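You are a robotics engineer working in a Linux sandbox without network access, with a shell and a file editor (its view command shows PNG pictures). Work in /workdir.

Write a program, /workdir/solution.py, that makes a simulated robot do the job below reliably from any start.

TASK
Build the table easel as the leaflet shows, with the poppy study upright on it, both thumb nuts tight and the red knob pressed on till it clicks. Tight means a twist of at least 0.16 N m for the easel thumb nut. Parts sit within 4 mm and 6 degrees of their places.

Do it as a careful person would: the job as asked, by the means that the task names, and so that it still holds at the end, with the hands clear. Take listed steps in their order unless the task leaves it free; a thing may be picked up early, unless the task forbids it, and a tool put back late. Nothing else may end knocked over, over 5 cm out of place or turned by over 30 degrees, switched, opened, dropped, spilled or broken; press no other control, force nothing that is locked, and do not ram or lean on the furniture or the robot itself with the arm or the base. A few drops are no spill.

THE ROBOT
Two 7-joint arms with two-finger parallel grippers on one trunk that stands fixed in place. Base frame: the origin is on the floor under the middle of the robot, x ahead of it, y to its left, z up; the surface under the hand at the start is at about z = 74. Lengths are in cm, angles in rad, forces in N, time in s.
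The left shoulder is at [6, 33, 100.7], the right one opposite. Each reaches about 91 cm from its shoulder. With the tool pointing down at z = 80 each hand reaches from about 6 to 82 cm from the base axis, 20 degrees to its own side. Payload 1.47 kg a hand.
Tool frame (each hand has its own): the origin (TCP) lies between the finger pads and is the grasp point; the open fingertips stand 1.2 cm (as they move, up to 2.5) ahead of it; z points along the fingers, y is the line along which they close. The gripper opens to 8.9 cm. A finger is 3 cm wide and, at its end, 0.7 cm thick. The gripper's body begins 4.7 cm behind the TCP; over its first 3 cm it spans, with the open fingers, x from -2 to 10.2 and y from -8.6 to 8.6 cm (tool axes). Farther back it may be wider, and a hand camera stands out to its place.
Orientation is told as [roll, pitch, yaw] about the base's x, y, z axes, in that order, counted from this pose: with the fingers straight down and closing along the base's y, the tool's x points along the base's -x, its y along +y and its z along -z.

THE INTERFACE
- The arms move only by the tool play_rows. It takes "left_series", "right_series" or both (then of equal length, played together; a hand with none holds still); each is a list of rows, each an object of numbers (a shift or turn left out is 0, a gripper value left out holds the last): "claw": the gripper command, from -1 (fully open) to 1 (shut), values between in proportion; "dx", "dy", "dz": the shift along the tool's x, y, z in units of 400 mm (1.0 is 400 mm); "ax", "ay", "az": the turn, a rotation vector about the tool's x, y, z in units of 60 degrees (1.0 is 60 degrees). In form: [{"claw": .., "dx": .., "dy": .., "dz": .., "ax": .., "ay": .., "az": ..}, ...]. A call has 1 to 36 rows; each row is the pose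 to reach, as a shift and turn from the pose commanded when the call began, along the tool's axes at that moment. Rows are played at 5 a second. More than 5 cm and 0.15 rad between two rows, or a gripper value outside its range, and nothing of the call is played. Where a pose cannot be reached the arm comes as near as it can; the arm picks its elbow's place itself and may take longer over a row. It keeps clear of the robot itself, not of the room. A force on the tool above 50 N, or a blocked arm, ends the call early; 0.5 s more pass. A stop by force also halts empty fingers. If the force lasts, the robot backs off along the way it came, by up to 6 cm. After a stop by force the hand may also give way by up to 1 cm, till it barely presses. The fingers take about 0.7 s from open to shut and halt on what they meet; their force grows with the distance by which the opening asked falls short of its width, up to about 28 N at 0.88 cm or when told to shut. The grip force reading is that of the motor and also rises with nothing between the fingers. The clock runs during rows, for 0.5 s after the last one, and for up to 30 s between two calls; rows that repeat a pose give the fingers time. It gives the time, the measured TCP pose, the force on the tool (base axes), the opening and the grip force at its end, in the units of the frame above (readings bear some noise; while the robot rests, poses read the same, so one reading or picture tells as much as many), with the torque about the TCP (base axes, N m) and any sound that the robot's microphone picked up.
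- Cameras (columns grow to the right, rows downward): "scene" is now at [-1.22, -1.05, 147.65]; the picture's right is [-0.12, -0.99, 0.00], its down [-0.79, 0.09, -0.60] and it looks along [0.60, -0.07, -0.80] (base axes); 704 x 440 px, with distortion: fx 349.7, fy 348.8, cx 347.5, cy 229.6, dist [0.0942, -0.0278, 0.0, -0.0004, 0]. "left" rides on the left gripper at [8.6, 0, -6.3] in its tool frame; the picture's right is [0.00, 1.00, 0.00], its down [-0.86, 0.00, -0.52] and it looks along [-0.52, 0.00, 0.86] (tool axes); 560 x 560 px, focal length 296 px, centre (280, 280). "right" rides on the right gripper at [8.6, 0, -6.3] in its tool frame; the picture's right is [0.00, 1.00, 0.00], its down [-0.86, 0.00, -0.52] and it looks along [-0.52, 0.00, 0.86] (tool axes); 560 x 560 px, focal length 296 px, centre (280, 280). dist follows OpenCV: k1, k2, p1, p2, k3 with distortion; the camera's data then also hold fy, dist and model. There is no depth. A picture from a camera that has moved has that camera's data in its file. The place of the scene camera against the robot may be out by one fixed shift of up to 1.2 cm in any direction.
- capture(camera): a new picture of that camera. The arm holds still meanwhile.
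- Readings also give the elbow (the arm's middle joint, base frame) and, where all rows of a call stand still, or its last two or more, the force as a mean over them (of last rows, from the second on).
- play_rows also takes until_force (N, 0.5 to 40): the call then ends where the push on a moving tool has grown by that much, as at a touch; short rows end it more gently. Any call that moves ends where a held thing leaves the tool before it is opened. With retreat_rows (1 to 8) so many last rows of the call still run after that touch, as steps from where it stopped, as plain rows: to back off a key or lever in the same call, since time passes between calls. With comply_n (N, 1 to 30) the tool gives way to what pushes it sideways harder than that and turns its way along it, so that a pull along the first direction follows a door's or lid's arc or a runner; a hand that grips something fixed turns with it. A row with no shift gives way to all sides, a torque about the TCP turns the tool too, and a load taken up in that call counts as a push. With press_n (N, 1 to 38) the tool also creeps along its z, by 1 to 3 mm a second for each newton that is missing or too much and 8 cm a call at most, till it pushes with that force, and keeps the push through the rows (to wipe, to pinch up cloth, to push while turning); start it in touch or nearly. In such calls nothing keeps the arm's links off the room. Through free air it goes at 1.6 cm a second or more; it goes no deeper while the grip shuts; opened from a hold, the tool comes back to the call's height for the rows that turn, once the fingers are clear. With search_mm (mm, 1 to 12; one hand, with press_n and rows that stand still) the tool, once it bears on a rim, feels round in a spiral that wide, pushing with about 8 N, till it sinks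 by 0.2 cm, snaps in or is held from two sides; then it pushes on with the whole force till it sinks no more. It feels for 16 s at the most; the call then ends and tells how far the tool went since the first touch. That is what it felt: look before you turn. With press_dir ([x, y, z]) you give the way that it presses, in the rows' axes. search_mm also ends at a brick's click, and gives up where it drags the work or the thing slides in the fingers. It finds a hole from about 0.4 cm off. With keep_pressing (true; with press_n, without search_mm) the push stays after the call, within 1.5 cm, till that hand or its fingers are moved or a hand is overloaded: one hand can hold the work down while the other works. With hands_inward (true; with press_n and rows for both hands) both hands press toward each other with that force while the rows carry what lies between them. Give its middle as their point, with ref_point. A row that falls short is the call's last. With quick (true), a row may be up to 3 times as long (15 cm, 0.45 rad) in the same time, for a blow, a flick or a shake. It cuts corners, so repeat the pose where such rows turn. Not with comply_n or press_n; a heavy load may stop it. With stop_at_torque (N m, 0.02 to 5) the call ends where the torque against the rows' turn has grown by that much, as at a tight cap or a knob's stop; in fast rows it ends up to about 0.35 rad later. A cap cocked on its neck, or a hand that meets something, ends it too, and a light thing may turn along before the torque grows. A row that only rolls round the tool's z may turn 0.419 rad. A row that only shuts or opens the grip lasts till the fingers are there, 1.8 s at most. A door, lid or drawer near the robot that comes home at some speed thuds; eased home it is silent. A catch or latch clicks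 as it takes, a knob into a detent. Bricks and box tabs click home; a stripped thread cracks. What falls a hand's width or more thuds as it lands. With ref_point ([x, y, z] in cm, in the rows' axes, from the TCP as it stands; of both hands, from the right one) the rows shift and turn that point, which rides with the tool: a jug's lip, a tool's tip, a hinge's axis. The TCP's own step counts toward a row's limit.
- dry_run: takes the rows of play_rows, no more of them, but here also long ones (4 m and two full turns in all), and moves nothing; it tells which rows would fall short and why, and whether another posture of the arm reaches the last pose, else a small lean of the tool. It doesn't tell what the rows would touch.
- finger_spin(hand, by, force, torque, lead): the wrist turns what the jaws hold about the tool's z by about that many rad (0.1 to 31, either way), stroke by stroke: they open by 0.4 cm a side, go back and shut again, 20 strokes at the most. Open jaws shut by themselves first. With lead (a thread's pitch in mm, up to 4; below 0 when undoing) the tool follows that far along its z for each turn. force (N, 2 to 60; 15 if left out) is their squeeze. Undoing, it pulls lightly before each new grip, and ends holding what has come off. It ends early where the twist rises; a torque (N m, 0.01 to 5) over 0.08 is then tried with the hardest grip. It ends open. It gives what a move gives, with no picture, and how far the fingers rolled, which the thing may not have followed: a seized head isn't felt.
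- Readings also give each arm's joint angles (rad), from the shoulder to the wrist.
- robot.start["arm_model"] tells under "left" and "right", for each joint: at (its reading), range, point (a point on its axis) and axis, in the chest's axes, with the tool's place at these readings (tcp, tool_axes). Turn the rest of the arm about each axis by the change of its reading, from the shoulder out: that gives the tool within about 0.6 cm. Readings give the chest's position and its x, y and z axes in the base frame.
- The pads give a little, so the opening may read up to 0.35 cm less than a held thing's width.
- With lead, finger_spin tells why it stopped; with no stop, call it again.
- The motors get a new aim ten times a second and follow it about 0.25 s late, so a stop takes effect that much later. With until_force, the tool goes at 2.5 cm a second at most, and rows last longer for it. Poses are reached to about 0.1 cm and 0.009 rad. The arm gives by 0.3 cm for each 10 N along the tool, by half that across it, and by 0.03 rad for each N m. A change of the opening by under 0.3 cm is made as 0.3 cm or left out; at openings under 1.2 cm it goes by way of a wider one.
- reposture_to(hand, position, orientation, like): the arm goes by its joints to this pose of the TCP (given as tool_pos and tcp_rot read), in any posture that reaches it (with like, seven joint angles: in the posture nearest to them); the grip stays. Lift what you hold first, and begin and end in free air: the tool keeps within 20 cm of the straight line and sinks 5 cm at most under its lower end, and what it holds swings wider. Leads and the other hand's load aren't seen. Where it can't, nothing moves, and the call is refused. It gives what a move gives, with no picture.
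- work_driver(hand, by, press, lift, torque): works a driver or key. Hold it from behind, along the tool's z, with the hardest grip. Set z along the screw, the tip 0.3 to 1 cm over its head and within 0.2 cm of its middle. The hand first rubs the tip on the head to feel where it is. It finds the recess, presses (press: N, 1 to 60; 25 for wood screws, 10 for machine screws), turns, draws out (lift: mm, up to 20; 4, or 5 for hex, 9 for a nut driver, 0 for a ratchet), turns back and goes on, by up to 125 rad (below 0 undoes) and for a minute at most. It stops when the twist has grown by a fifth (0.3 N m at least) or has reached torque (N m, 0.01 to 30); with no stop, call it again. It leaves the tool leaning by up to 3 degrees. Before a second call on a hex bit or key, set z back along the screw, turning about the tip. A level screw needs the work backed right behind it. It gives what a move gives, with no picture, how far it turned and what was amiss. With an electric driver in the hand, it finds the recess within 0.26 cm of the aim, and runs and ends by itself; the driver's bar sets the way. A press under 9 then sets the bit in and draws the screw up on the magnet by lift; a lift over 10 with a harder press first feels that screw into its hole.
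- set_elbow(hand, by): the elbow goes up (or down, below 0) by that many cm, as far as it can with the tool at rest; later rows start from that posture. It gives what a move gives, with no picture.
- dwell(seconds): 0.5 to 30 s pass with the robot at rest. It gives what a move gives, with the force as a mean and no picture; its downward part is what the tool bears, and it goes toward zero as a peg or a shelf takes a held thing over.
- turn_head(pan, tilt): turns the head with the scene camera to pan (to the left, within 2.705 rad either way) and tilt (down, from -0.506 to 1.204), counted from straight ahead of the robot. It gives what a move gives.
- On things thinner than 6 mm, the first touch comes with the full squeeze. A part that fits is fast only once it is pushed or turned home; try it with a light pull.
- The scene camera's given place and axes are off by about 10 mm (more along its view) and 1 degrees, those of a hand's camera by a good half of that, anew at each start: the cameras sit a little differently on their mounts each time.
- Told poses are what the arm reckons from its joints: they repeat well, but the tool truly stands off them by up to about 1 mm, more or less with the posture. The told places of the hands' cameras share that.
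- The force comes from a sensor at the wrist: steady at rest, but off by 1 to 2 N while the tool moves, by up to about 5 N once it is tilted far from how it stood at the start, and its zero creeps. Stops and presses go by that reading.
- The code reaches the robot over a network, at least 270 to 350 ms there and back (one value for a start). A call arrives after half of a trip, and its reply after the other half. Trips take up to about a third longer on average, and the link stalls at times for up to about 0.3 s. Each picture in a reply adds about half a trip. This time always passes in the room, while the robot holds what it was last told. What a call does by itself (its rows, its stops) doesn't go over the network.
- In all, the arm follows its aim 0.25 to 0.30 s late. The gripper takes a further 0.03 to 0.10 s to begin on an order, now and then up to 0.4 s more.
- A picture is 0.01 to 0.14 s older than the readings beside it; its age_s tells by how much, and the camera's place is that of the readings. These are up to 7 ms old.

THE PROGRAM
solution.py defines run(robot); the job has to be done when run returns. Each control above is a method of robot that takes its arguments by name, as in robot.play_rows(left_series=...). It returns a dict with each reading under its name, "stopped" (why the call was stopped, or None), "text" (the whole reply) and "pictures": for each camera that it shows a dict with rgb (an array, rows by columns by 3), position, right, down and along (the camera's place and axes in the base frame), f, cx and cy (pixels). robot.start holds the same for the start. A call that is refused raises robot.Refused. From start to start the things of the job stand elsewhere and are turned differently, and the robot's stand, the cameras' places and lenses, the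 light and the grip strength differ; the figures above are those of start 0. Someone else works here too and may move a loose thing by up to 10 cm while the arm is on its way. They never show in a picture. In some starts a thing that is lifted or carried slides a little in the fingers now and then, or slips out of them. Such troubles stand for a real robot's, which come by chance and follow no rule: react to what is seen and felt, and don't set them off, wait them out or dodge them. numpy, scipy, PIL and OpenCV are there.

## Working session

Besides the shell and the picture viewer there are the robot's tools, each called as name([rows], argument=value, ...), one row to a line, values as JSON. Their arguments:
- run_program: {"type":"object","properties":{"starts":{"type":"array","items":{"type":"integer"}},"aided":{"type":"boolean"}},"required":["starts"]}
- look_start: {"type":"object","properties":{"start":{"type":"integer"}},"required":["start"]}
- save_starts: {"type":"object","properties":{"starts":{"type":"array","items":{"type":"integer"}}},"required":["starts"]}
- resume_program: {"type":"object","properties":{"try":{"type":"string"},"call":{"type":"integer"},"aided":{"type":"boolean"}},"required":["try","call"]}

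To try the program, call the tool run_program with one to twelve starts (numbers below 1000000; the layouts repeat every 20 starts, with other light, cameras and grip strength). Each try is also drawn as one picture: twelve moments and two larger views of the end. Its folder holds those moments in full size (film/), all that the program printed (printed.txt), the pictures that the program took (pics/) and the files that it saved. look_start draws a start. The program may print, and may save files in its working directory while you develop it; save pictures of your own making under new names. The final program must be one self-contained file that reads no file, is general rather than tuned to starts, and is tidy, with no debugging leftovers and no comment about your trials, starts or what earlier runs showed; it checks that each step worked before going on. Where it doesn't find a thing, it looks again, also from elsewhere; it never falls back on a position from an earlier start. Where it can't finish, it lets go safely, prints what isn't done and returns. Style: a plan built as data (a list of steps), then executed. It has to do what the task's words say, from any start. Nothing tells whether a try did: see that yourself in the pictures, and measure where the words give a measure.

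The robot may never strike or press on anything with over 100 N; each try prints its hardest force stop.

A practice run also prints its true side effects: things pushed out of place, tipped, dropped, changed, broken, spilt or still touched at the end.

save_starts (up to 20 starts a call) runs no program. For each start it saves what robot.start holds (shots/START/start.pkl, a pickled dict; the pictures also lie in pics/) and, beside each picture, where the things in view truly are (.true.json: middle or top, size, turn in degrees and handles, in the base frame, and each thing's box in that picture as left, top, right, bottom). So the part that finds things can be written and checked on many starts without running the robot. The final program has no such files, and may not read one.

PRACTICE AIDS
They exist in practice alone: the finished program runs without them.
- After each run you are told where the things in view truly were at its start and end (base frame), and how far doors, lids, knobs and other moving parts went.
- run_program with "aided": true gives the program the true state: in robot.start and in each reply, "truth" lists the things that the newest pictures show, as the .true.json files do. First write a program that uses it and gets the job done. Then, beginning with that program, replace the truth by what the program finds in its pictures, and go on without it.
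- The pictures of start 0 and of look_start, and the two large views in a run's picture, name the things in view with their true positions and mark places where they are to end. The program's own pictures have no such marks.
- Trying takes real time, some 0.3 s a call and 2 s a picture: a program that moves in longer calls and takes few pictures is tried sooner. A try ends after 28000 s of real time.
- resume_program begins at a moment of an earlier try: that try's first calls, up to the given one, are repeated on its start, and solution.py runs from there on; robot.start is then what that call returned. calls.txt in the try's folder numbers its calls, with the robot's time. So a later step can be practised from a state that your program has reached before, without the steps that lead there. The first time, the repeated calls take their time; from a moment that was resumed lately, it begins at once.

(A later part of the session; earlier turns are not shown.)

```bash
cd /workdir && ls && wc -l src/*.py && ls runs | tail -30
```

```text
all.py
ba0.py
cal006.pkl
cal12L.npy
cal12left.npy
cal12right.npy
crop.py
d1.py
d2.py
d3.py
d4.py
d5.py
dd.py
dev.py
devrun.py
e1.py
e2.py
e3.py
e9.py
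ed.py
fake.py
fdrop.py
fk.sh
geo.py
ih.py
k1.py
kin0.py
lg.sh
lib0.py
logger.py
mk.py
montage.py
mx.py
p1.py
pics
q1.py
q2.py
rp.py
runs
sh.py
shots
solution.py
src
src_016
src_019
src_020
src_022
st.py
start0
t0.py
t1.py
t2.py
t3.py
t4.py
t5.py
t6.py
t7.py
t8.py
v
w1.py
w10.py
w2.py
w3.py
w4.py
w5.py
w6.py
w7.py
w8.py
w9.py
x1.py
x2.py
x3.py
x4.py
x5.py
x6.py
x_ho.py
y1.py
y2.py
y3.py
y4.py
y5.py
y6.py
z1.py
z2.py
z3.py
z4.py
z5.py
zm.py
   186 src/a_math.py
   140 src/b_shapes.py
    30 src/c_hand.py
   278 src/d_vision.py
   233 src/e_arm.py
   315 src/f_parts.py
   410 src/g_scene.py
   266 src/h_motion.py
   334 src/i_handle.py
   642 src/j_build.py
  2834 total
019_start47
019_start48
019_start49
019_start50
019_start51
020_start52
020_start53
020_start54
020_start55
020_start56
020_start57
020_start58
020_start59
020_start60
020_start61
020_start62
020_start63
021_start63
022_start64
022_start65
022_start66
022_start67
022_start68
022_start69
022_start70
022_start71
022_start72
022_start73
022_start74
022_start75
```

```bash
cd /workdir && cat src/f_parts.py src/g_scene.py
```

```text
# ---------------------------------------------------------------------------- the parts

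def base_shape():
    arc = [(11.5, 7.55), (11.37, 7.87), (11.05, 8.0)]
    half = arc + [(-x, y) for x, y in arc[::-1]]
    shape = Shape().prism(half + [(-x, -y) for x, y in half], "z", 0, 2.8, ends=(False, True))
    for x in (-7.5, 7.5):
        shape.window(x, 2, 2.8, 0.84, 0.84).window(x, 5.05, 2.8, 0.54, 1.84)
    shape.ring((-7, -5, 2.8), Z, 2.27, hole=True).ring((7, -5, 2.8), Z, 1.87, hole=True)
    return shape.window(0, 2, 2.8, 1.04, 0.54).solid((-11.5, -8, 0), (11.5, 8, 2.8))


def upright_shape():
    shape = Shape().block((-0.8, -0.8, 0), (0.8, 0.8, 17.3)).rod(0.27, 17.3, 19.7, ends=(False, True))
    for side in (-Y, Y):
        shape.ring(0.8 * side + 5.6 * Z, side, 0.44, hole=True).mark("dark", side, 0.8 * side + 5.6 * Z)
    for side in (-X, X, -Y, Y):
        shape.mark("white", side, 18.2 * Z, 18.7 * Z, 19.2 * Z)
    for side in (-X, X):
        shape.mark("beech", side, 0.8 * side + 5.6 * Z)
    return shape


def mast_shape():
    shape = Shape().block((-1, -0.5, 0), (1, 0.5, 23.6)).rod(0.3, 23.6, 24.4, ends=(False, True))
    for side in (-Y, Y):
        shape.mark("beech", side, 0.2 * side + 24.05 * Z)
    return shape


def study_shape():
    shape = Shape().block((-6.2, -0.25, 0), (6.2, 0.25, 13.8))
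    return shape.mark("poppy", -Y, (-2, -0.25, 10), (-1, -0.25, 9), (2.5, -0.25, 7))


def brace_shape():
    outline = [(-1.55, 0), (2, 0), (2, 2.4), (-1, 4.8), (-2, 4.8), (-2, 2.05), (-1.55, 2.05)]
    shape = Shape().prism(outline, "x", -0.5, 0.5)
    shape.solid((-0.5, -1.55, 0), (0.5, 2, 2.4)).solid((-0.5, -2, 2.05), (0.5, -1, 4.8))
    slope = Boxes.of(((-0.5, 0, -1.8), (0.5, 3.84, 0))).at(shift(0, -1, 4.8) @ turn(X, -0.6747))
    shape.hull += slope
    shape.core += slope.grown(-0.04)
    return shape


def ledge_shape():
    outline = [(-2.55, 0), (2.55, 0), (2.55, 1.4), (-0.75, 1.4), (-0.75, 2.2), (-1.25, 2.2),
               (-1.25, 1.4), (-2.05, 1.4), (-2.05, 2.2), (-2.55, 2.2)]
    shape = Shape().prism(outline, "x", -10, 10)
    shape.slab((-10, -2.55, 0), (10, 2.55, 1.4),
               (-7.5, 0.95, 0.88, 0.88), (0, 0.95, 1.09, 0.59), (7.5, 0.95, 0.88, 0.88))
    return shape.solid((-10, -2.55, 1.3), (10, -2.05, 2.2)).solid((-10, -1.25, 1.3), (10, -0.75, 2.2))


def rail_shape():
    shape = Shape().prism([(-1.2, 0), (1.2, 0), (1.2, 1.2), (-1.2, 1.2)], "x", -9.2, 9.2)
    for x, (z, face) in itertools.product((-7.5, 7.5), ((0, -Z), (1.2, Z))):
        shape.ring((x, 0, z), face, 0.38, hole=True)
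    return shape.slab((-9.2, -1.2, 0), (9.2, 1.2, 1.2), (0, 0, 1.09, 0.59))


def clamp_shape():
    outline = [(-1.85, 0), (-1.3, 0), (-1.3, 0.6), (1.15, 0.6), (1.15, 0), (1.85, 0), (1.85, 1.8),
               (-1.85, 1.8)]
    shape = Shape().prism(outline, "x", -2.6, 2.6)
    shape.slab((-2.6, -1.85, 0.6), (2.6, 1.85, 1.8), (0, 0.5, 1.06, 0.56))
    shape.solid((-2.6, -1.85, 0), (2.6, -1.3, 0.7)).solid((-2.6, 1.15, 0), (2.6, 1.85, 0.7))
    return shape.mark("dark", Z, (0, 0.6, 1.8)).mark("beech", Z, (0, -0.6, 1.8))


def washer_shape():
    return Shape().rod(1.0, 0, 0.3).ring(0 * Z, -Z, 0.34, hole=True).ring(0.3 * Z, Z, 0.34, hole=True)


def nut_shape():
    shape = Shape().rod(1.17, 0.37, 1.3).rod(0.55, 0, 0.37, ends=(True, False))
    return shape.ring(0 * Z, -Z, 0.3, hole=True).ring(1.3 * Z, Z, 0.3, hole=True)


def cup_shape(radius, height, inner):
    return Shape().rod(radius, 0, height).ring((0, 0, height), Z, inner, hole=True)


def knob_shape():
    profile = (0.89, 0), (0.89, 0.96), (1.03, 1.35), (1.09, 1.77), (0.49, 2.29)
    shape = Shape().ring(0 * Z, -Z, 0.89).ring(0 * Z, -Z, 0.32, hole=True)
    shape.ring(1.77 * Z, Z, 1.09, faces=((0.75, 0.66), (-0.14, 1)))
    shape.ring(2.29 * Z, Z, 0.49, faces=((1, 0), (0.75, 0.66)))
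    for bottom, top in zip(profile, profile[1:]):
        shape.cone(bottom, top)
    return shape


def pin_shape():
    shape = Shape().rod(0.4, -2.52, 2.52, axis=Y)
    for side in (-X, X, -Z, Z):
        shape.mark("brass", side, -1.5 * Y, 0 * Y, 1.5 * Y)
    return shape.ring(2.6 * Y, Y, 0.32, hole=True).ring(-2.6 * Y, -Y, 0.32, hole=True)


def tray_shape():
    shape = Shape().block((-7.4, -3, 0), (7.4, 3, 0.6))
    for x in (-5.7, -1.9):
        shape.solid((x - 0.7, -0.55, 0.6), (x + 0.7, 2.3, 1.6))
    for x in (1.9, 5.7):
        shape.block((x - 0.5, -2, 0.6), (x + 0.5, 2, 1.5))
    return shape


def leaflet_shape():
    slope = shift(0, 0, 0.5) @ turn(X, -0.495)
    shape = Shape().line((-21, 0, 0.5), (21, 0, 0.5), -Y, -Y)
    for x in (-21, 21):
        shape.line((x, 0, 0.5), moved(slope, (x, 0, 20)), Z - Y, Z - Y)
    shape.hull = Boxes.of(((-21.2, 0, 0), (21.2, 2, 31))).at(slope) + Boxes.of(((-21.2, 0, 0), (21.2, 15, 1)))
    shape.core = shape.hull.grown(-0.4)
    return shape


SPARE = 6    # grips that cost this much serve only to carry a part, not to build it in


@dataclass(eq=False)
class Grip:
    """The tool's pose in a part's frame, the part's width there, how unwelcome the grip is, how
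    far each finger opens, and how much farther the fingertips feel for what the part lies on."""
    T: np.ndarray
    width: float
    cost: float
    play: float = 0.7
    dip: float = 0.0


def grips(points, pointing, cameras, width, leans, cost=0.0, play=0.7, dip=0.0, corner=False):
    """Grips whose fingertips reach as deep as a point, with the camera on one of the given sides.

    leans maps each lean about the line of closing to its cost; below 0 the hand leans toward the
    camera. With corner, a leaning fingertip has its leading corner near the point.
    """
    found = []
    for point, camera, (lean, extra) in itertools.product(points, cameras, leans.items()):
        square = pose(point, np.column_stack([camera, np.cross(pointing, camera), pointing]))
        tip = shift(corner * 0.7 * np.sign(lean), 0, -TIP_CORNER * abs(np.sin(lean)))
        T = square @ tip @ turn(Y, lean) @ shift(0, 0, -finger_reach(width))
        found.append(Grip(T, width, cost + extra, play, dip))
    return found


def slanted(point, side, width, top=Z):
    """Grips from between a side and the top, to turn a part that lies with one of them up so that
    the other is."""
    return (grips([point], -side, (top,), width, {-0.6: SPARE + 2.5})
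            + grips([point], -side, (-top,), width, {0.98: SPARE + 2.5}))


@dataclass(eq=False)
class Kind:
    """A sort of thing: its look, its grips, the ways in which it can lie (the usual one first),
    and either the turns that change nothing about it or the axis about which it is round."""
    name: str
    shape: Shape
    colour: str
    grips: list = ()
    lies: tuple = (SAME,)
    turns: tuple = (SAME,)
    axis: np.ndarray = None

    def __post_init__(self):
        self.rests = []
        for T in self.lies:
            corners = self.shape.body.at(T).corners().reshape(-1, 3)
            middle = (corners.min(0) + corners.max(0)) / 2
            self.rests.append(shift(-middle[0], -middle[1], -corners[:, 2].min()) @ T)
        corners = self.shape.body.corners().reshape(-1, 3)
        self.middle, self.half = (corners.min(0) + corners.max(0)) / 2, np.ptp(corners, axis=0) / 2
        self.swing = np.minimum(0.5 / np.sqrt((self.half ** 2).sum() - self.half ** 2), 0.25)
        if self.axis is not None:
            self.turns = [T @ turn(self.axis, k * PI / 8) for T in self.turns for k in range(16)]

    def makeshifts(self, T):
        """Grips from above on the thing in any pose, to take it out of a tight place. They close
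        along its axes; those of a round thing are spun till the first lies level."""
        up, spin, found = T[2, :3], SAME, []
        if self.axis is not None:
            level = np.cross(self.axis, up)
            spin = turn(self.axis, np.arctan2(np.cross(X, level) @ self.axis, X @ level))
        axes, floor = spin[:3, :3].T, self.shape.body.at(T @ spin).corners()[..., 2].min()
        for closing, half in zip(axes, self.half):
            if half > 3.5 or abs(closing @ up) > 0.72:
                continue
            down = unit(closing * (closing @ up) - up)
            side = np.cross(closing, down)
            k = (abs(axes @ side) * self.half).argmax()
            curved = self.axis is not None and abs((closing + axes[k]) @ self.axis) < 0.5
            span = 0.8 if curved else min(self.half[k] + 0.4, 5.5)
            for share in np.linspace(-1, 1, 5 if span > 2 else 3):
                point = self.middle + share * span * axes[k]
                height = moved(T, point)[2] - max(floor, TABLE)
                for short, dip in ((0, 0.2), (max(0.6 * height, 0.3), 0.5)):
                    found += grips([point + (min(height - 0.15, 1.2) - short) * down], down,
                                   (side, -side), 2 * half, {0: 0, 0.45: 1, -0.45: 1, 0.8: 2, -0.8: 2},
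                                   SPARE + 2.2 + abs(share) + dip, 0.35 + 0.15 * (self.half.max() > 3),
                                   dip * (height < 0.5), corner=True)
        return found

    def like(self, A, B, cm, rad):
        """Whether two poses of this kind of thing are much the same."""
        agreement = np.einsum("ij,kij->k", A[:3, :3], B[:3, :3] @ np.array(self.turns)[:, :3, :3])
        return (np.linalg.norm(moved(A, self.middle) - moved(B, self.middle)) < cm
                and agreement.max() > 1 + 2 * np.cos(rad))

    def suited(self, wishes, rest):
        """Those of the wishes (arm, grip) that come from above when it lies in that way."""
        return {(arm, grip): cost for (arm, grip), cost in wishes.items()
                if (rest @ np.array(self.turns) @ grip.T)[:, 2, 2].min() < -0.4}

    def stands_round(self, T):
        """Whether it is round about the vertical in a pose."""
        return self.axis is not None and abs(T[2, :3] @ self.axis) > 0.9

    def settled(self, T):
        """The axes of the pose, tipped into the nearest way of lying if that is near."""
        turns = np.array(self.turns)[:, :3, :3]
        ups = np.vstack([turns @ rest[2, :3] for rest in self.rests])
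        up = ups[(ups @ T[2, :3]).argmax()]
        tilt = np.arccos(min(up @ T[2, :3], 1))
        if 0.08 < tilt < 0.6:
            return turn(unit(np.cross(T[:3, :3] @ up, Z)), tilt)[:3, :3] @ T[:3, :3]
        return None


HALF_TURN = (SAME, turn(Z, PI))
ON_BACK, ON_SIDE, OVER = turn(X, -PI / 2), turn(Y, PI / 2), turn(Y, PI)
FAR = {0.55: SPARE, 0.8: SPARE + 0.5, 1.0: SPARE + 1}    # leans that fetch a thing from far off
LEANS = {0: 0, 0.3: 0.5, -0.3: 0.5}
CUPS = {0.35: 0, 0.6: 0.3, -0.35: 0.5, 0: 0.5, -0.6: 0.8, 0.85: 0.8, -0.85: 1.2}
POSTS = {-0.26: 0, -0.1: 0.6, -0.45: 1.0}

KINDS = {kind.name: kind for kind in (
    Kind("base", base_shape(), "beech", (
        grips([(-7, -7.3, 1.5)], -Z, (X, -X), 1.4, {0: 0, 0.25: 1}, play=1.1)
        + grips([(-10.05, -5, 1.5)], -Z, (Y, -Y), 2.9, {0: 0, 0.25: 1}, play=1.1)
        + grips([(7, -7.06, 1.5)], -Z, (X, -X), 1.88, {0: 0.7, 0.25: 1.7}, play=0.75)
        + grips([(9.81, -5, 1.5)], -Z, (Y, -Y), 3.38, {0: 0.7, 0.25: 1.7}, play=0.75))),
    Kind("leaflet", leaflet_shape(), "white"),
    Kind("tray", tray_shape(), "walnut"),
    Kind("stand", Shape().block((-6.9, -3, 0), (6.9, 3, 3.3)), "walnut"),
    Kind("study", study_shape(), "white",
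         grips([(-3.5, 0, 12.1), (3.5, 0, 12.1)], -Z, (X, -X), 0.5, LEANS), (ON_BACK,)),
    Kind("ledge", ledge_shape(), "beech", (
        grips([(4.25, 0, 0.15)], -Z, (X,), 5.1, {0.2: 0})
        + grips([(-4.25, 0, 0.15)], -Z, (-X,), 5.1, {0.2: 0})
        + grips([(x, 0, 0.2) for x in (-4, 0, 4)], -Z, (X, -X), 5.1, LEANS, SPARE)
        + grips([(x, -1.65, 1.52) for x in (-4, 0, 4)], -Z, (X, -X), 1.8, {0: 3}, SPARE, 0.45)
        + grips([(x, 0, 0.9) for x in (-5, -2, 2, 5)], Z, (X, -X), 5.1, {0: 0}, SPARE)
        + grips([(x, 0.4, 0.7) for x in (-4, 4)], -Y, (X, -X), 1.4, {0: 0}, SPARE)
        + grips([(x, -0.4, 1.1) for x in (-4, 4)], Y, (X, -X), 2.2, {0: 0}, SPARE)),
        (SAME, OVER @ turn(X, 0.238), ON_BACK, inv(ON_BACK))),
    Kind("rail", rail_shape(), "beech", (
        grips([(-3.75, 0, 0.2), (3.75, 0, 0.2)], -Z, (X,), 2.4, {0: 0, 0.25: 0.5, -0.25: 0.7})
        + grips([(-3.75, 0.8, 0.6), (3.75, 0.8, 0.6)], Y, (X,), 1.2, LEANS, SPARE)),
        (SAME, ON_BACK), HALF_TURN + tuple(shift(0, 0, 1.2) @ OVER @ T for T in HALF_TURN)),
    Kind("upright", upright_shape(), "beech", (
        grips([(0, 0.6, 9), (0, 0.6, 11)], Y, (Z,), 1.6, POSTS)
        + grips([(0.6, 0, 9)], X, (Z,), 1.6, POSTS, 1)
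        + grips([(0, 0.6, z) for z in (4, 9, 14)], Y, (Z, -Z), 1.6, {0: 0, 0.5: 0.5}, SPARE)
        + grips([(0.6, 0, z) for z in (4, 9, 14)], X, (Z, -Z), 1.6, {0: 0, 0.5: 0.5}, SPARE)),
        (ON_BACK, ON_SIDE @ ON_BACK), HALF_TURN),
    Kind("mast", mast_shape(), "walnut", (
        grips([(0, 0.35, 11.5), (0, 0.35, 13.5)], Y, (Z,), 2.0, POSTS)
        + grips([(0, 0.35, z) for z in (7, 12, 17)], Y, (Z, -Z), 2.0, {0: 0, 0.4: 0.5}, SPARE)
        + grips([(0.7, 0, z) for z in (7, 17)], X, (Z, -Z), 1.0, {0: 0}, SPARE)),
        (ON_BACK, ON_SIDE @ ON_BACK), HALF_TURN),
    Kind("clamp", clamp_shape(), "beech", (
        grips([(0, 0, 0.75)], -Z, (Y, -Y), 5.2, LEANS, 0.3)
        + grips([(0, 0, 0.2)], -Z, (X, -X), 3.7, {**LEANS, **FAR})
        + grips([(0, 0, 0.2)], -Z, (Y, -Y), 5.2, FAR)
        + grips([(0, 0, 1.55)], Z, (X, -X), 3.7, LEANS, SPARE)
        + grips([(0, 0, 1.55)], Z, (Y, -Y), 5.2, LEANS, SPARE)),
        (SAME, OVER, ON_BACK, inv(ON_BACK), ON_SIDE, inv(ON_SIDE))),
    Kind("brace", brace_shape(), "walnut", (
        grips([(0, -0.1, 2.3)], -Z, (Y,), 1.0, {-0.46: 0, -0.62: 0.4})
        + grips([(0, -0.1, 2.3)], -Z, (-Y,), 1.0, {0.46: 1.5, 0.7: 0.8})
        + grips([(0, 0, 1.5)], -Z, (Y, -Y), 1.0, {0: SPARE, **FAR})
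        + slanted((-0.35, 0, 1.45), X, 4.0) + slanted((0.35, 0, 1.45), -X, 4.0)),
        (SAME, ON_SIDE, inv(ON_SIDE), ON_BACK)),
    Kind("pot", cup_shape(2.18, 5.0, 1.94), "clay", (
        grips([(0, 0, 2.3)], -Z, (X,), 4.4, CUPS) + grips([(0, 0, 2.0)], Z, (X,), 4.4, LEANS, SPARE)),
        (SAME, ON_BACK, OVER), axis=Z),
    Kind("beaker", cup_shape(1.77, 6.2, 1.53), "green", (
        grips([(0, 0, 2.6)], -Z, (X,), 3.6, CUPS) + grips([(0, 0, 2.2)], Z, (X,), 3.6, LEANS, SPARE)),
        (SAME, ON_BACK, OVER), axis=Z),
    Kind("knob", knob_shape(), "red", (
        grips([(0, 0, 0.7)], -Z, (X,), 2.2, {0: 0}, corner=True)
        + grips([(0, 0, 0.3)], -Z, (X,), 2.2, FAR, corner=True) + slanted((-0.75, 0, 1.3), X, 2.2)),
        (SAME, turn(X, 0.11) @ ON_BACK), axis=Z),
    Kind("nut", nut_shape(), "brass", (
        grips([(0, 0, 0.25)], -Z, (X,), 2.35, {0: 0, **FAR}, corner=True)
        + slanted((-1.0, 0, 1.2), X, 2.35) + slanted((-1.0, 0, 0.25), X, 2.35, -Z)),
        (SAME, ON_BACK, OVER), axis=Z),
    Kind("washer", washer_shape(), "white", (
        grips([(0, 0, -0.2)], -Z, (X,), 2.0, {0: 0}, play=0.4)
        + grips([(0, 0, 0.15)], -Z, (X,), 2.0, {0: 3}, play=0.4, dip=0.35)),
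< truncated lines 304-446 >

    @property
    def local(self):
        return self.guess.T @ self.offset

    @property
    def T(self):
        return resolve(self.chain)[0]

    def set(self, local, carrier=None, pivot=None, level=True):
        """Without a pivot it gets one under its middle if it lies level, else one at its middle."""
        if pivot is None and level:
            boxes = self.shape.body.at(local)
            pivot = shift(*boxes.middle[0, :2], (boxes.middle - boxes.extent())[:, 2].min())
        elif pivot is None:
            pivot = local @ pose(self.kind.middle)
        self.carrier, self.guess, self.offset = carrier, Guess(pivot), inv(pivot) @ local
        self.level, self.exit = level, self.LIFT
        if not carrier:
            self.makeshifts = self.kind.makeshifts(local)

    def doubt(self, wide=1.0):
        """Opens the guess to a new fit, as far as the thing can have moved where it is."""
        if isinstance(self.carrier, Arm):
            self.guess.doubt((0.1 * wide, 0.07, 0.08 * wide), (0.012, 0.021 * wide - 0.009, 0.012), 0)
        elif self.carrier:
            self.guess.doubt((0.05 * wide, 0.05 * wide, 0.08 * wide), 0.022, 0.8)
        elif self.level:
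            self.guess.doubt((0.15 * wide, 0.15 * wide, 0.04),
                             (0.003, 0.003, 0.4 * wide * min(self.kind.swing.min(), 0.2)),
                             (1, 1, 0, 0, 0, 1))
        else:
            self.guess.doubt(0.08 * wide, 0.2 * wide * self.kind.swing)


class Scene:
    """What is known about the table and the things on it."""
    STOCK = ("base", "leaflet", "stand", "study", "tray", "pin", "pin", "washer", "washer", "ledge",
             "rail", "upright", "upright", "mast", "clamp", "brace", "brace", "pot", "beaker",
             "knob", "nut", "nut")
    SURE = 0.72    # the share of a thing's edges that leaves no doubt about it

    def __init__(self):
        self.things = [Thing(KINDS[name]) for name in self.STOCK]
        self.base = self.things[0]
        self.top = np.ones(Chart.SIZE, bool)
        self.bare = np.zeros(Chart.SIZE, bool)
        self.near_edge = 15.0

    def room(self):
        """The table, the wall behind it, the clutter on its far left and the side wall."""
        edge = self.near_edge
        return Boxes.of(((edge - 1, -78, 60), (120, 130, TABLE)),
                        ((edge + 70, -99, 60), (130, 130, 200)),
                        ((edge + 35, 50, 60), (120, 130, 102)), ((-50, -140, 60), (130, -90, 200)))

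    def loose(self):
        """The parts that are not yet built in."""
        return [t for t in self.known() if t.kind.grips and t is not self.base and not t.carrier]

    def movable(self):
        """The loose parts that need no holder to stand in."""
        return [t for t in self.loose() if not self.slots(t.kind)]

    def slots(self, kind):
        """The poses in which holders take a kind of part."""
        return [holder.T @ offset for holder in self.known()
                for name, offset in HOLDERS.get(holder.kind.name, []) if name == kind.name]

    def free_slots(self, thing):
        taken = [t.T[:3, 3] for t in self.known([thing]) if t.kind is thing.kind]
        return [T for T in self.slots(thing.kind)
                if all(np.linalg.norm(T[:3, 3] - place) > 1.5 for place in taken)]

    def riders(self):
        return [t for t in self.things if t.carrier is self.base]

    def every(self, name):
        return [t for t in self.things if t.kind.name == name]

    def known(self, without=()):
        """The things whose place is known, but for some and what rides on those."""
        return [t for t in self.things if t.guess and not {t, t.carrier or t} & set(without)]

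    def boxes(self, without=(), which="hull"):
        return Boxes.join(getattr(t.shape, which).at(t.T) for t in self.known(without))

    def sightings(self, thing, views):
        cores = Boxes.join(t.shape.core.at(t.T) for t in self.known() if t is not thing)
        return [Sighting(view, thing.shape, thing.chain, view.robot + cores) for view in views]

    def measure(self, views, things, earlier=(), adjust=True):
        """Fits the things to the views and to earlier sightings of them, and gives the new
        sightings of each. A thing that they do not bear out is sought within wider bounds.
        Between several views the hands' poses are adjusted as well."""
        drifts = list({view.drift: None for view in views + [s.view for s in earlier]})
        drifts = drifts * (adjust and len(drifts) > 1)
        guesses, bounds, results = [t.guess for t in things] + drifts, np.ones(len(things)), []
        before = [g.T for g in guesses]
        wanted = self.SURE + 0.12 * np.array([isinstance(t.carrier, Arm) or len(views) == 1
                                              for t in things])
        counts = np.array([sum(map(len, self.sightings(thing, views))) for thing in things])
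        for _ in range(3):
            for guess, T in zip(guesses, before):
                guess.T = T
            for thing, wide in zip(things, bounds):
                thing.doubt(wide)
            for drift in drifts:
                drift.doubt(*DRIFT, 0)
            seen = [self.sightings(thing, views) for thing in things]
            rough = [(v.drift, 4 * v.drift.cov) for v in views if v.drift in drifts]
            rough += [(thing.guess, thing.guess.cov) for thing in things[::-1]]
            fit(sum(seen, list(earlier)), guesses, rough)
            LOG("measured", [(t.kind.name, [len(x) for x in s], round(support(s), 2)) for t, s in zip(things, seen)], bounds.max(), SHOW(views, sum(seen, [])))
            shares = np.array([support(s, 0.85 * count) for s, count in zip(seen, counts)])
            shares = np.where(counts < 15, wanted, shares)
            merit = shares.sum() - 0.06 * np.log(bounds).sum()
            results.append((merit, seen, [g.T for g in guesses]))
            if (shares >= wanted).all():
                break
            bounds = bounds * np.where(shares < wanted, 3, 1)
        _, seen, poses = max(results, key=lambda result: result[0])
        for guess, T in zip(guesses, poses):
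            guess.T = T
        return seen

    def confirms(self, views, thing, least=0.55):
        """Measures one thing; if the views do not bear it out, its guess stays as it was."""
        before = thing.guess.T
        seen = self.measure(views, [thing], adjust=False)[0]
        distance, angle = gap(before, thing.guess.T)
        jump = distance + angle * thing.kind.half.max()
        if jump < 2 and support(seen) > max(least, 0.68 * (jump > 0.7)):
            return True
        thing.guess.T = before
        return False

    def chart_table(self, views):
        """Finds the table top and the room on it that nothing unknown takes up."""
        chart = Chart(views, "table", [0], self.boxes().grown(0.5))
        bare = chart.share > 0.35
        rows = np.flatnonzero(bare.sum(1) > 0.5 * chart.seen.sum(1) + 20)
        self.near_edge = Chart.ORIGIN[0] + Chart.CELL * rows[0]
        depth = slice(rows[0], rows[0] + int(70 / Chart.CELL))
        columns = np.flatnonzero(bare[depth].sum(0) > 0.4 * chart.seen[depth].sum(0) + 10)
        self.top = np.zeros(Chart.SIZE, bool)
        self.top[depth, columns[0]:columns[-1] + 1] = True
        self.bare = self.top & ndimage.binary_closing(bare | ~chart.seen, iterations=2)

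    def footprints(self, thing, rest, views):
        """Rough level poses of a thing, each with its likeness, among no other known things."""
        kind = thing.kind
        if kind.name == "leaflet":
            x, y = np.indices(Chart.SIZE) * Chart.CELL + Chart.ORIGIN[:, None, None]
            behind = (abs(x - self.base.T[0, 3] - 16) < 12) & (abs(y - self.base.T[1, 3]) < 20)
            askew = turn(Z, -PI / 2 - 0.3)
            foot = Boxes.of(((-21, 0, 0), (21, 3, 1))).at(askew)
            return [(T @ askew @ inv(rest), 1.0) for T, _ in
                    Chart(views, kind.colour, [0], Boxes()).matches(foot, 0.61, behind, 1)]
        boxes = kind.shape.body.at(rest)
        height = (boxes.middle + boxes.extent())[:, 2].max()
        chart = Chart(views, kind.colour, [0.6 * height], self.boxes([thing]).grown(0.3))
        if kind.stands_round(rest):
            return chart.matches(boxes, 0.01, self.top, 3)
        spins = 2 if boxes.extent()[:, :2].max() > 2.4 else 8
        return [(T @ turn(Z, 2 * PI * k / spins), likeness)
                for T, likeness in chart.matches(boxes, PI, self.top, 3) for k in range(spins)]

    def lying(self, thing, views, rests, wide=1.0):
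        """Guesses for a thing that lies on the table: (guess, offset, likeness, whether level)."""
        for rest in rests:
            size = thing.shape.body.at(rest).extent().max(0)[:2]
            for T, likeness in self.footprints(thing, rest, views):
                yield (Guess(T, (*wide * (0.4 + 0.03 * size), 0.02),
                             (0.002, 0.002, min(wide * 0.5 / size.max(), 0.2))), rest, likeness, True)

    def slotted(self, thing):
        """The same for a thing that is in a holder."""
        for T in self.free_slots(thing):
            yield Guess(T, (0.4, 0.4, 0.05), 0.03), SAME, 0.4, True

    def tumbled(self, thing, views):
        """The same for a thing that may lie anyhow, also on other things."""
        kind = thing.kind
        alike = Boxes.join(t.shape.hull.at(t.T) for t in self.known([thing])
                           if t.kind.colour in (kind.colour, "white"))
        cloud = Cloud(views, kind.colour, self.boxes([thing]).grown(0.3), alike.grown(0.3), self.top)
        for T, likeness in cloud.matches(kind, 20):
            for axes in (T[:3, :3], kind.settled(T)):
                if axes is not None:
                    middle = pose(moved(T, kind.middle), axes)
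                    yield Guess(middle, 0.4, kind.swing), pose(-kind.middle), likeness, False

    def can_lie(self, thing, T):
        """Whether a thing in a pose is borne by something, and not sunk into the table or a wall."""
        body, room = thing.shape.body.at(T), self.room()
        return body.touch(room[:1] + self.boxes([thing]), 0.8) and not body.touch(room, -0.7)

    def find(self, thing, views, anyhow=False, least=0.0):
        """Looks for a thing in its holder and all over the table, lying as usual or anyhow. It is
        taken as found if enough speaks for it, and at least the given share of its edges. Of poses
        that are much alike, the one that explains more edges wins."""
        kind, cores, found = thing.kind, self.boxes([thing], "core"), [(0.0, 0.0, 0.0, None)]
        group = [(kind.shape, SAME)] + [(KINDS[name].shape, offset)
                                        for name, offset in HOLDERS.get(kind.name, [])]

        def rate(guess, offset, likeness, level):
            seen = [Sighting(view, shape, [guess, offset @ place], view.robot + cores)
                    for view in views for shape, place in group]
            spread = guess.cov / 4
            fit(seen, [guess], [(guess, guess.cov)] + [(guess, spread)] * (not level))
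            T, edges = guess.T @ offset, sum(s.support() for s in seen)
            score = support(seen) + 0.6 * likeness + 0.4 * (marked(seen) - 0.5)
            score -= 0 if level else 0.05 if self.can_lie(thing, T) else 0.6
            LOG("     ", kind.name, guess.T[:3, 3], T[2, :3], level, likeness, support(seen), marked(seen), sum(map(len, seen)), score)
            return score + 0.2 * np.log1p(edges), score, support(seen), (T, level)

        rests = kind.rests if anyhow else kind.rests[:1]
        sources = [itertools.chain(self.slotted(thing), self.lying(thing, views, rests)),
                   self.lying(thing, views, rests[:1], 2.5)]
        for source in sources + [self.tumbled(thing, views)] * (anyhow and thing is not self.base):
            found += itertools.starmap(rate, source)
            _, score, share, place = max(found, key=lambda entry: entry[0])
            if score > 0.95 and share > self.SURE + 0.08 * anyhow:
                break
        if score < 0.95 or share < least:
            return False
        thing.set(place[0], level=place[1])
        return True

    def calibrate(self, views):
        """Finds the base and, from its several views, how the cameras sit on the hands."""
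        mounts = list({view.mount: None for view in views})
        start, best = [(m.T, m.cov) for m in mounts], (0.75, None, None)
        wide = Guess(cm=0.9, rad=(0.012, 0.012, 0.04)).cov
        for T, _ in self.footprints(self.base, SAME, views)[:2]:
            for mount, (M, cov) in zip(mounts, start):
                mount.T, mount.home, mount.cov = M, M, cov
            self.base.guess = Guess(T, (1, 1, 0.02), (0.001, 0.001, 0.06))
            seen = [s for s in self.sightings(self.base, views) if len(s) > 40]
            slack = [Guess(cm=0.06, rad=0.002) for _ in seen]
            for s, guess in zip(seen, slack):
                s.chain = s.chain + [guess]
            fit(seen, [self.base.guess] + mounts + slack, [(guess, wide) for guess in slack])
            LOG("base", support(seen), [round(support([s]), 2) for s in seen])
            best = max(best, (support(seen), self.base.guess, [m.T for m in mounts]),
                       key=lambda entry: entry[0])
        _, self.base.guess, fitted = best
        for k, mount in enumerate(mounts):
            mount.T, mount.cov = (fitted[k], start[k][1] / 9) if fitted else start[k]
            mount.home = mount.T
        return fitted is not None

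    def refine(self, views):
        """Adjusts the cameras and the larger wooden things to each other."""
        things = [t for t in self.known() if t.kind.colour in ("beech", "walnut") and t.level]
        for thing in things:
            thing.guess.doubt((0.2, 0.2, 0.01), (0.001, 0.001, 0.02))
        links = {link: None for view in views for link in (view.drift, view.mount)}
        fit([s for t in things for s in self.sightings(t, views)],
            [t.guess for t in things] + list(links), reaches=(2.5, 1.8))

    def take_stock(self, views, anyhow):
        """Looks for every thing whose place is not known."""
        for thing in self.things:
            if not thing.guess and self.find(thing, views, anyhow):
                for name, offset in HOLDERS.get(thing.kind.name, []):
                    for rider in [t for t in self.every(name) if not t.guess][:1]:
                        rider.set(thing.T @ offset)

    def review(self, views, without):
        """Checks the things on the table against the views, and finds those that have moved."""
        for thing in self.known(without):
            if (not thing.carrier and thing.kind.name != "leaflet"
                    and in_view(self.sightings(thing, views)) and not self.confirms(views, thing)):
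                LOG("review:", thing.kind.name, "is doubtful")
                self.find(thing, views, bool(thing.kind.grips), self.SURE)
```

```bash
cd /workdir && sed -n 300,315p src/f_parts.py; sed -n 1,135p src/g_scene.py
```

```text
        (SAME, ON_BACK, OVER), axis=Z),
    Kind("washer", washer_shape(), "white", (
        grips([(0, 0, -0.2)], -Z, (X,), 2.0, {0: 0}, play=0.4)
        + grips([(0, 0, 0.15)], -Z, (X,), 2.0, {0: 3}, play=0.4, dip=0.35)),
        turns=(SAME, shift(0, 0, 0.3) @ OVER), axis=Z),
    Kind("pin", pin_shape(), "brass", (
        grips([(0, -2.35, -1.25)], -Z, (-Y,), 0.8, {-0.44: 0}, play=0.5)
        + grips([(0, -2.6, -1.1)], -Z, (-Y,), 0.8, {-0.2: 0.6, 0: 1.2}, play=0.5)
        + grips([(0, y, -0.2) for y in (-3.1, -2.5, 0)], -Z, (Y, -Y), 0.8, {0: SPARE}, play=0.4,
                dip=0.3)),
        turns=HALF_TURN, axis=Y))}
HOLDERS = dict(stand=[("study", shift(0, 0, 0.6))],
               tray=[("pin", shift(-5.7, 0, 2)), ("pin", shift(-1.9, 0, 2)),
                     ("washer", shift(1.9, 0, 1.5)), ("washer", shift(5.7, 0, 1.5))])


# ---------------------------------------------------------------------------- the scene

class Chart:
    """Pictures laid onto level planes over the table: rows along x, columns along y. It counts the
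    pictures that see each cell and those that show a colour there. The known boxes hide cells;
    of them, those that are alike may show that colour themselves."""
    CELL, ORIGIN, SIZE = 0.3, np.array([12.0, -78.0]), (340, 430)

    def __init__(self, views, colour, heights, known, alike=None):
        total = np.zeros((len(heights), *self.SIZE, 2), np.float32)
        rows, columns = np.indices(self.SIZE, np.float32, sparse=True)
        for view in views:
            clear = view.clear_of(view.robot + known)
            shown = view.shows(colour) * (clear if alike is None else view.clear_of(view.robot + alike))
            layers = np.float32(np.dstack([shown, clear | shown]))
            lens = np.array([[view.f, 0, view.centre[0]], [0, view.f, view.centre[1]], [0, 0, 1]])
            for level, height in zip(total, heights):
                warp = lens @ inv(view.T)[:3] @ [[0, self.CELL, self.ORIGIN[0]],
                                                 [self.CELL, 0, self.ORIGIN[1]],
                                                 [0, 0, TABLE + height], [0, 0, 1]]
                ahead = warp[2, 0] * columns + warp[2, 2] > -warp[2, 1] * rows
                cv2.accumulate(cv2.warpPerspective(layers, warp, self.SIZE[::-1],
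                                                   flags=cv2.INTER_LINEAR | cv2.WARP_INVERSE_MAP),
                               level, np.uint8(ahead))
        self.hits, self.sights = total[..., 0], total[..., 1]
        self.seen = self.sights[0] > 0.5
        self.share = self.hits[0] / (self.sights[0] + 0.2)

    @classmethod
    def cells(cls, points):
        return np.int32(np.round((np.asarray(points)[..., :2] - cls.ORIGIN) / cls.CELL))

    @classmethod
    def stamp(cls, boxes, reach):
        """The boxes' footprint, in a square of cells about the origin."""
        mask = np.zeros((2 * reach + 1,) * 2, np.uint8)
        for corners in boxes.corners():
            points = np.int32(np.round((corners[:, 1::-1] / cls.CELL + reach) * 8))
            cv2.fillConvexPoly(mask, cv2.convexHull(points), 1, shift=3)
        return mask

    def matches(self, boxes, turn_of_symmetry, allowed, count):
        """The likeliest poses of a footprint that has this colour inside and another round it."""
        radius = np.linalg.norm(boxes.corners()[..., :2], axis=2).max()
        yaws = np.arange(0, turn_of_symmetry, max(min(0.9 / radius, 0.26), 0.08))
        scores, stamps = [], [self.stamp(boxes.at(turn(Z, yaw)), int(radius / self.CELL) + 6)
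                              for yaw in yaws]
        for inside in stamps:
            rim = (cv2.dilate(inside, np.ones((9, 9))) - cv2.dilate(inside, np.ones((3, 3))))
            scores.append(cv2.filter2D(self.share, -1, np.float32(inside / inside.sum()
                                                                  - rim / rim.sum())))
        best, which = np.max(scores, 0) * allowed, np.argmax(scores, 0)
        found = []
        while len(found) < count and best.max() > max([0.2] + [0.6 * f[1] for f in found]):
            cell = np.unravel_index(best.argmax(), best.shape)
            x, y = self.ORIGIN + self.CELL * np.array(cell)
            found.append((shift(x, y, TABLE) @ turn(Z, yaws[which[cell]]), best[cell]))
            taken = np.argwhere(ndimage.binary_dilation(stamps[which[cell]], iterations=4))
            taken = np.clip(taken + cell - len(stamps[0]) // 2, 0, np.array(self.SIZE) - 1)
            best[tuple(taken.T)] = 0
        return found


class Cloud:
    """The room over the table, rated for holding an unknown thing of some colour."""
    HEIGHTS = np.arange(0.3, 27, 0.6)
    SCALE = np.array([Chart.CELL, Chart.CELL, 0.6])
    ORIGIN = np.r_[Chart.ORIGIN, TABLE - 0.3]

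    def __init__(self, views, colour, known, alike, allowed):
        chart = Chart(views, colour, self.HEIGHTS, known, alike)
        share = np.moveaxis(chart.hits / (chart.sights + 0.7), 0, 2) ** 2 * allowed[..., None]
        self.share = np.pad(share, ((0, 0), (0, 0), (1, 0)), constant_values=-1)
        self.random = np.random.default_rng(2)

    def likeness(self, points, axes, middles):
        """How well the inner half of the points lies in the colour and the outer half beside it."""
        cells = np.rint((points @ axes.transpose(0, 2, 1) + middles[:, None] - self.ORIGIN) / self.SCALE)
        cells = np.clip(np.int32(cells), 0, np.array(self.share.shape) - 1)
        inner, outer = np.split(self.share[tuple(np.moveaxis(cells, 2, 0))], 2, 1)
        return inner.mean(1) - np.maximum(outer, 0).mean(1) - 0.004 * (middles[:, 2] - TABLE)

    def matches(self, kind, count):
        """The likeliest distinct poses of a kind of thing, each with its likeness."""
        random, body, n = self.random, kind.shape.body, 1200
        points = kind.middle + (kind.half + 1.3) * random.uniform(-1, 1, (6000, 3))
        outside = (abs((points[:, None, None] - body.middle[:, None]) @ body.axes)[:, :, 0]
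                   - body.half).max(2).min(1)
        inner, outer = points[outside < 0][:70], points[(outside > 0.5) & (outside < 1.3)]
        points = np.vstack([inner, outer[:len(inner)]]) - kind.middle
        cells = np.argwhere(self.share > max(0.4 * self.share.max(), 0.1))
        if not len(cells):
            return []
        weight = self.share[tuple(cells.T)] ** 3 * np.exp(-cells[:, 2] / 20.0)
        middles = self.ORIGIN + self.SCALE * random.choice(cells, n, p=weight / weight.sum())
        axes = Rotation.from_quat(random.normal(size=(n, 4))).as_matrix()
        score = self.likeness(points, axes, middles)
        for k, size in enumerate(np.geomspace(1.5, 0.12, 70)):
            turns = Rotation.from_rotvec(random.normal(size=middles.shape) * size * 1.5 * kind.swing)
            tried = axes @ turns.as_matrix(), middles + random.normal(size=middles.shape) * size / 2
            new = self.likeness(points, *tried)
            better = new > score
            axes[better], middles[better], score[better] = tried[0][better], tried[1][better], new[better]
            order = np.argsort(-score)[:n if k < 30 else 300]
            axes, middles, score = axes[order], middles[order], score[order]
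        found = []
        for R, middle, likeness in zip(axes, middles, score):
            T = pose(middle, R) @ pose(-kind.middle)
            if (len(found) < count and likeness > 0.6 * score[0]
                    and not any(kind.like(T, other, 1.2, 0.5) for other, _ in found)):
                found.append((T, np.sqrt(max(likeness, 0))))
        return found


class Thing:
    """One thing. Its guess is the pose of a pivot on its carrier (a hand, the base or, with
    None, the room), and the offset leads from that pivot to the thing's own frame."""
    LIFT = 8 * Z

    def __init__(self, kind):
        self.kind, self.shape = kind, kind.shape
        self.carrier, self.guess, self.offset = None, None, SAME
        self.level = True         # whether it is known to lie level
        self.exit = self.LIFT     # the way by which it comes free
        self.seat = None
        self.makeshifts = []
        self.misses = collections.Counter()    # failed tries at it, by arm and grip or by reason

    @property
    def chain(self):
        return (self.carrier.chain if self.carrier else []) + [self.guess, self.offset]

    @property
    def local(self):
        return self.guess.T @ self.offset
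```

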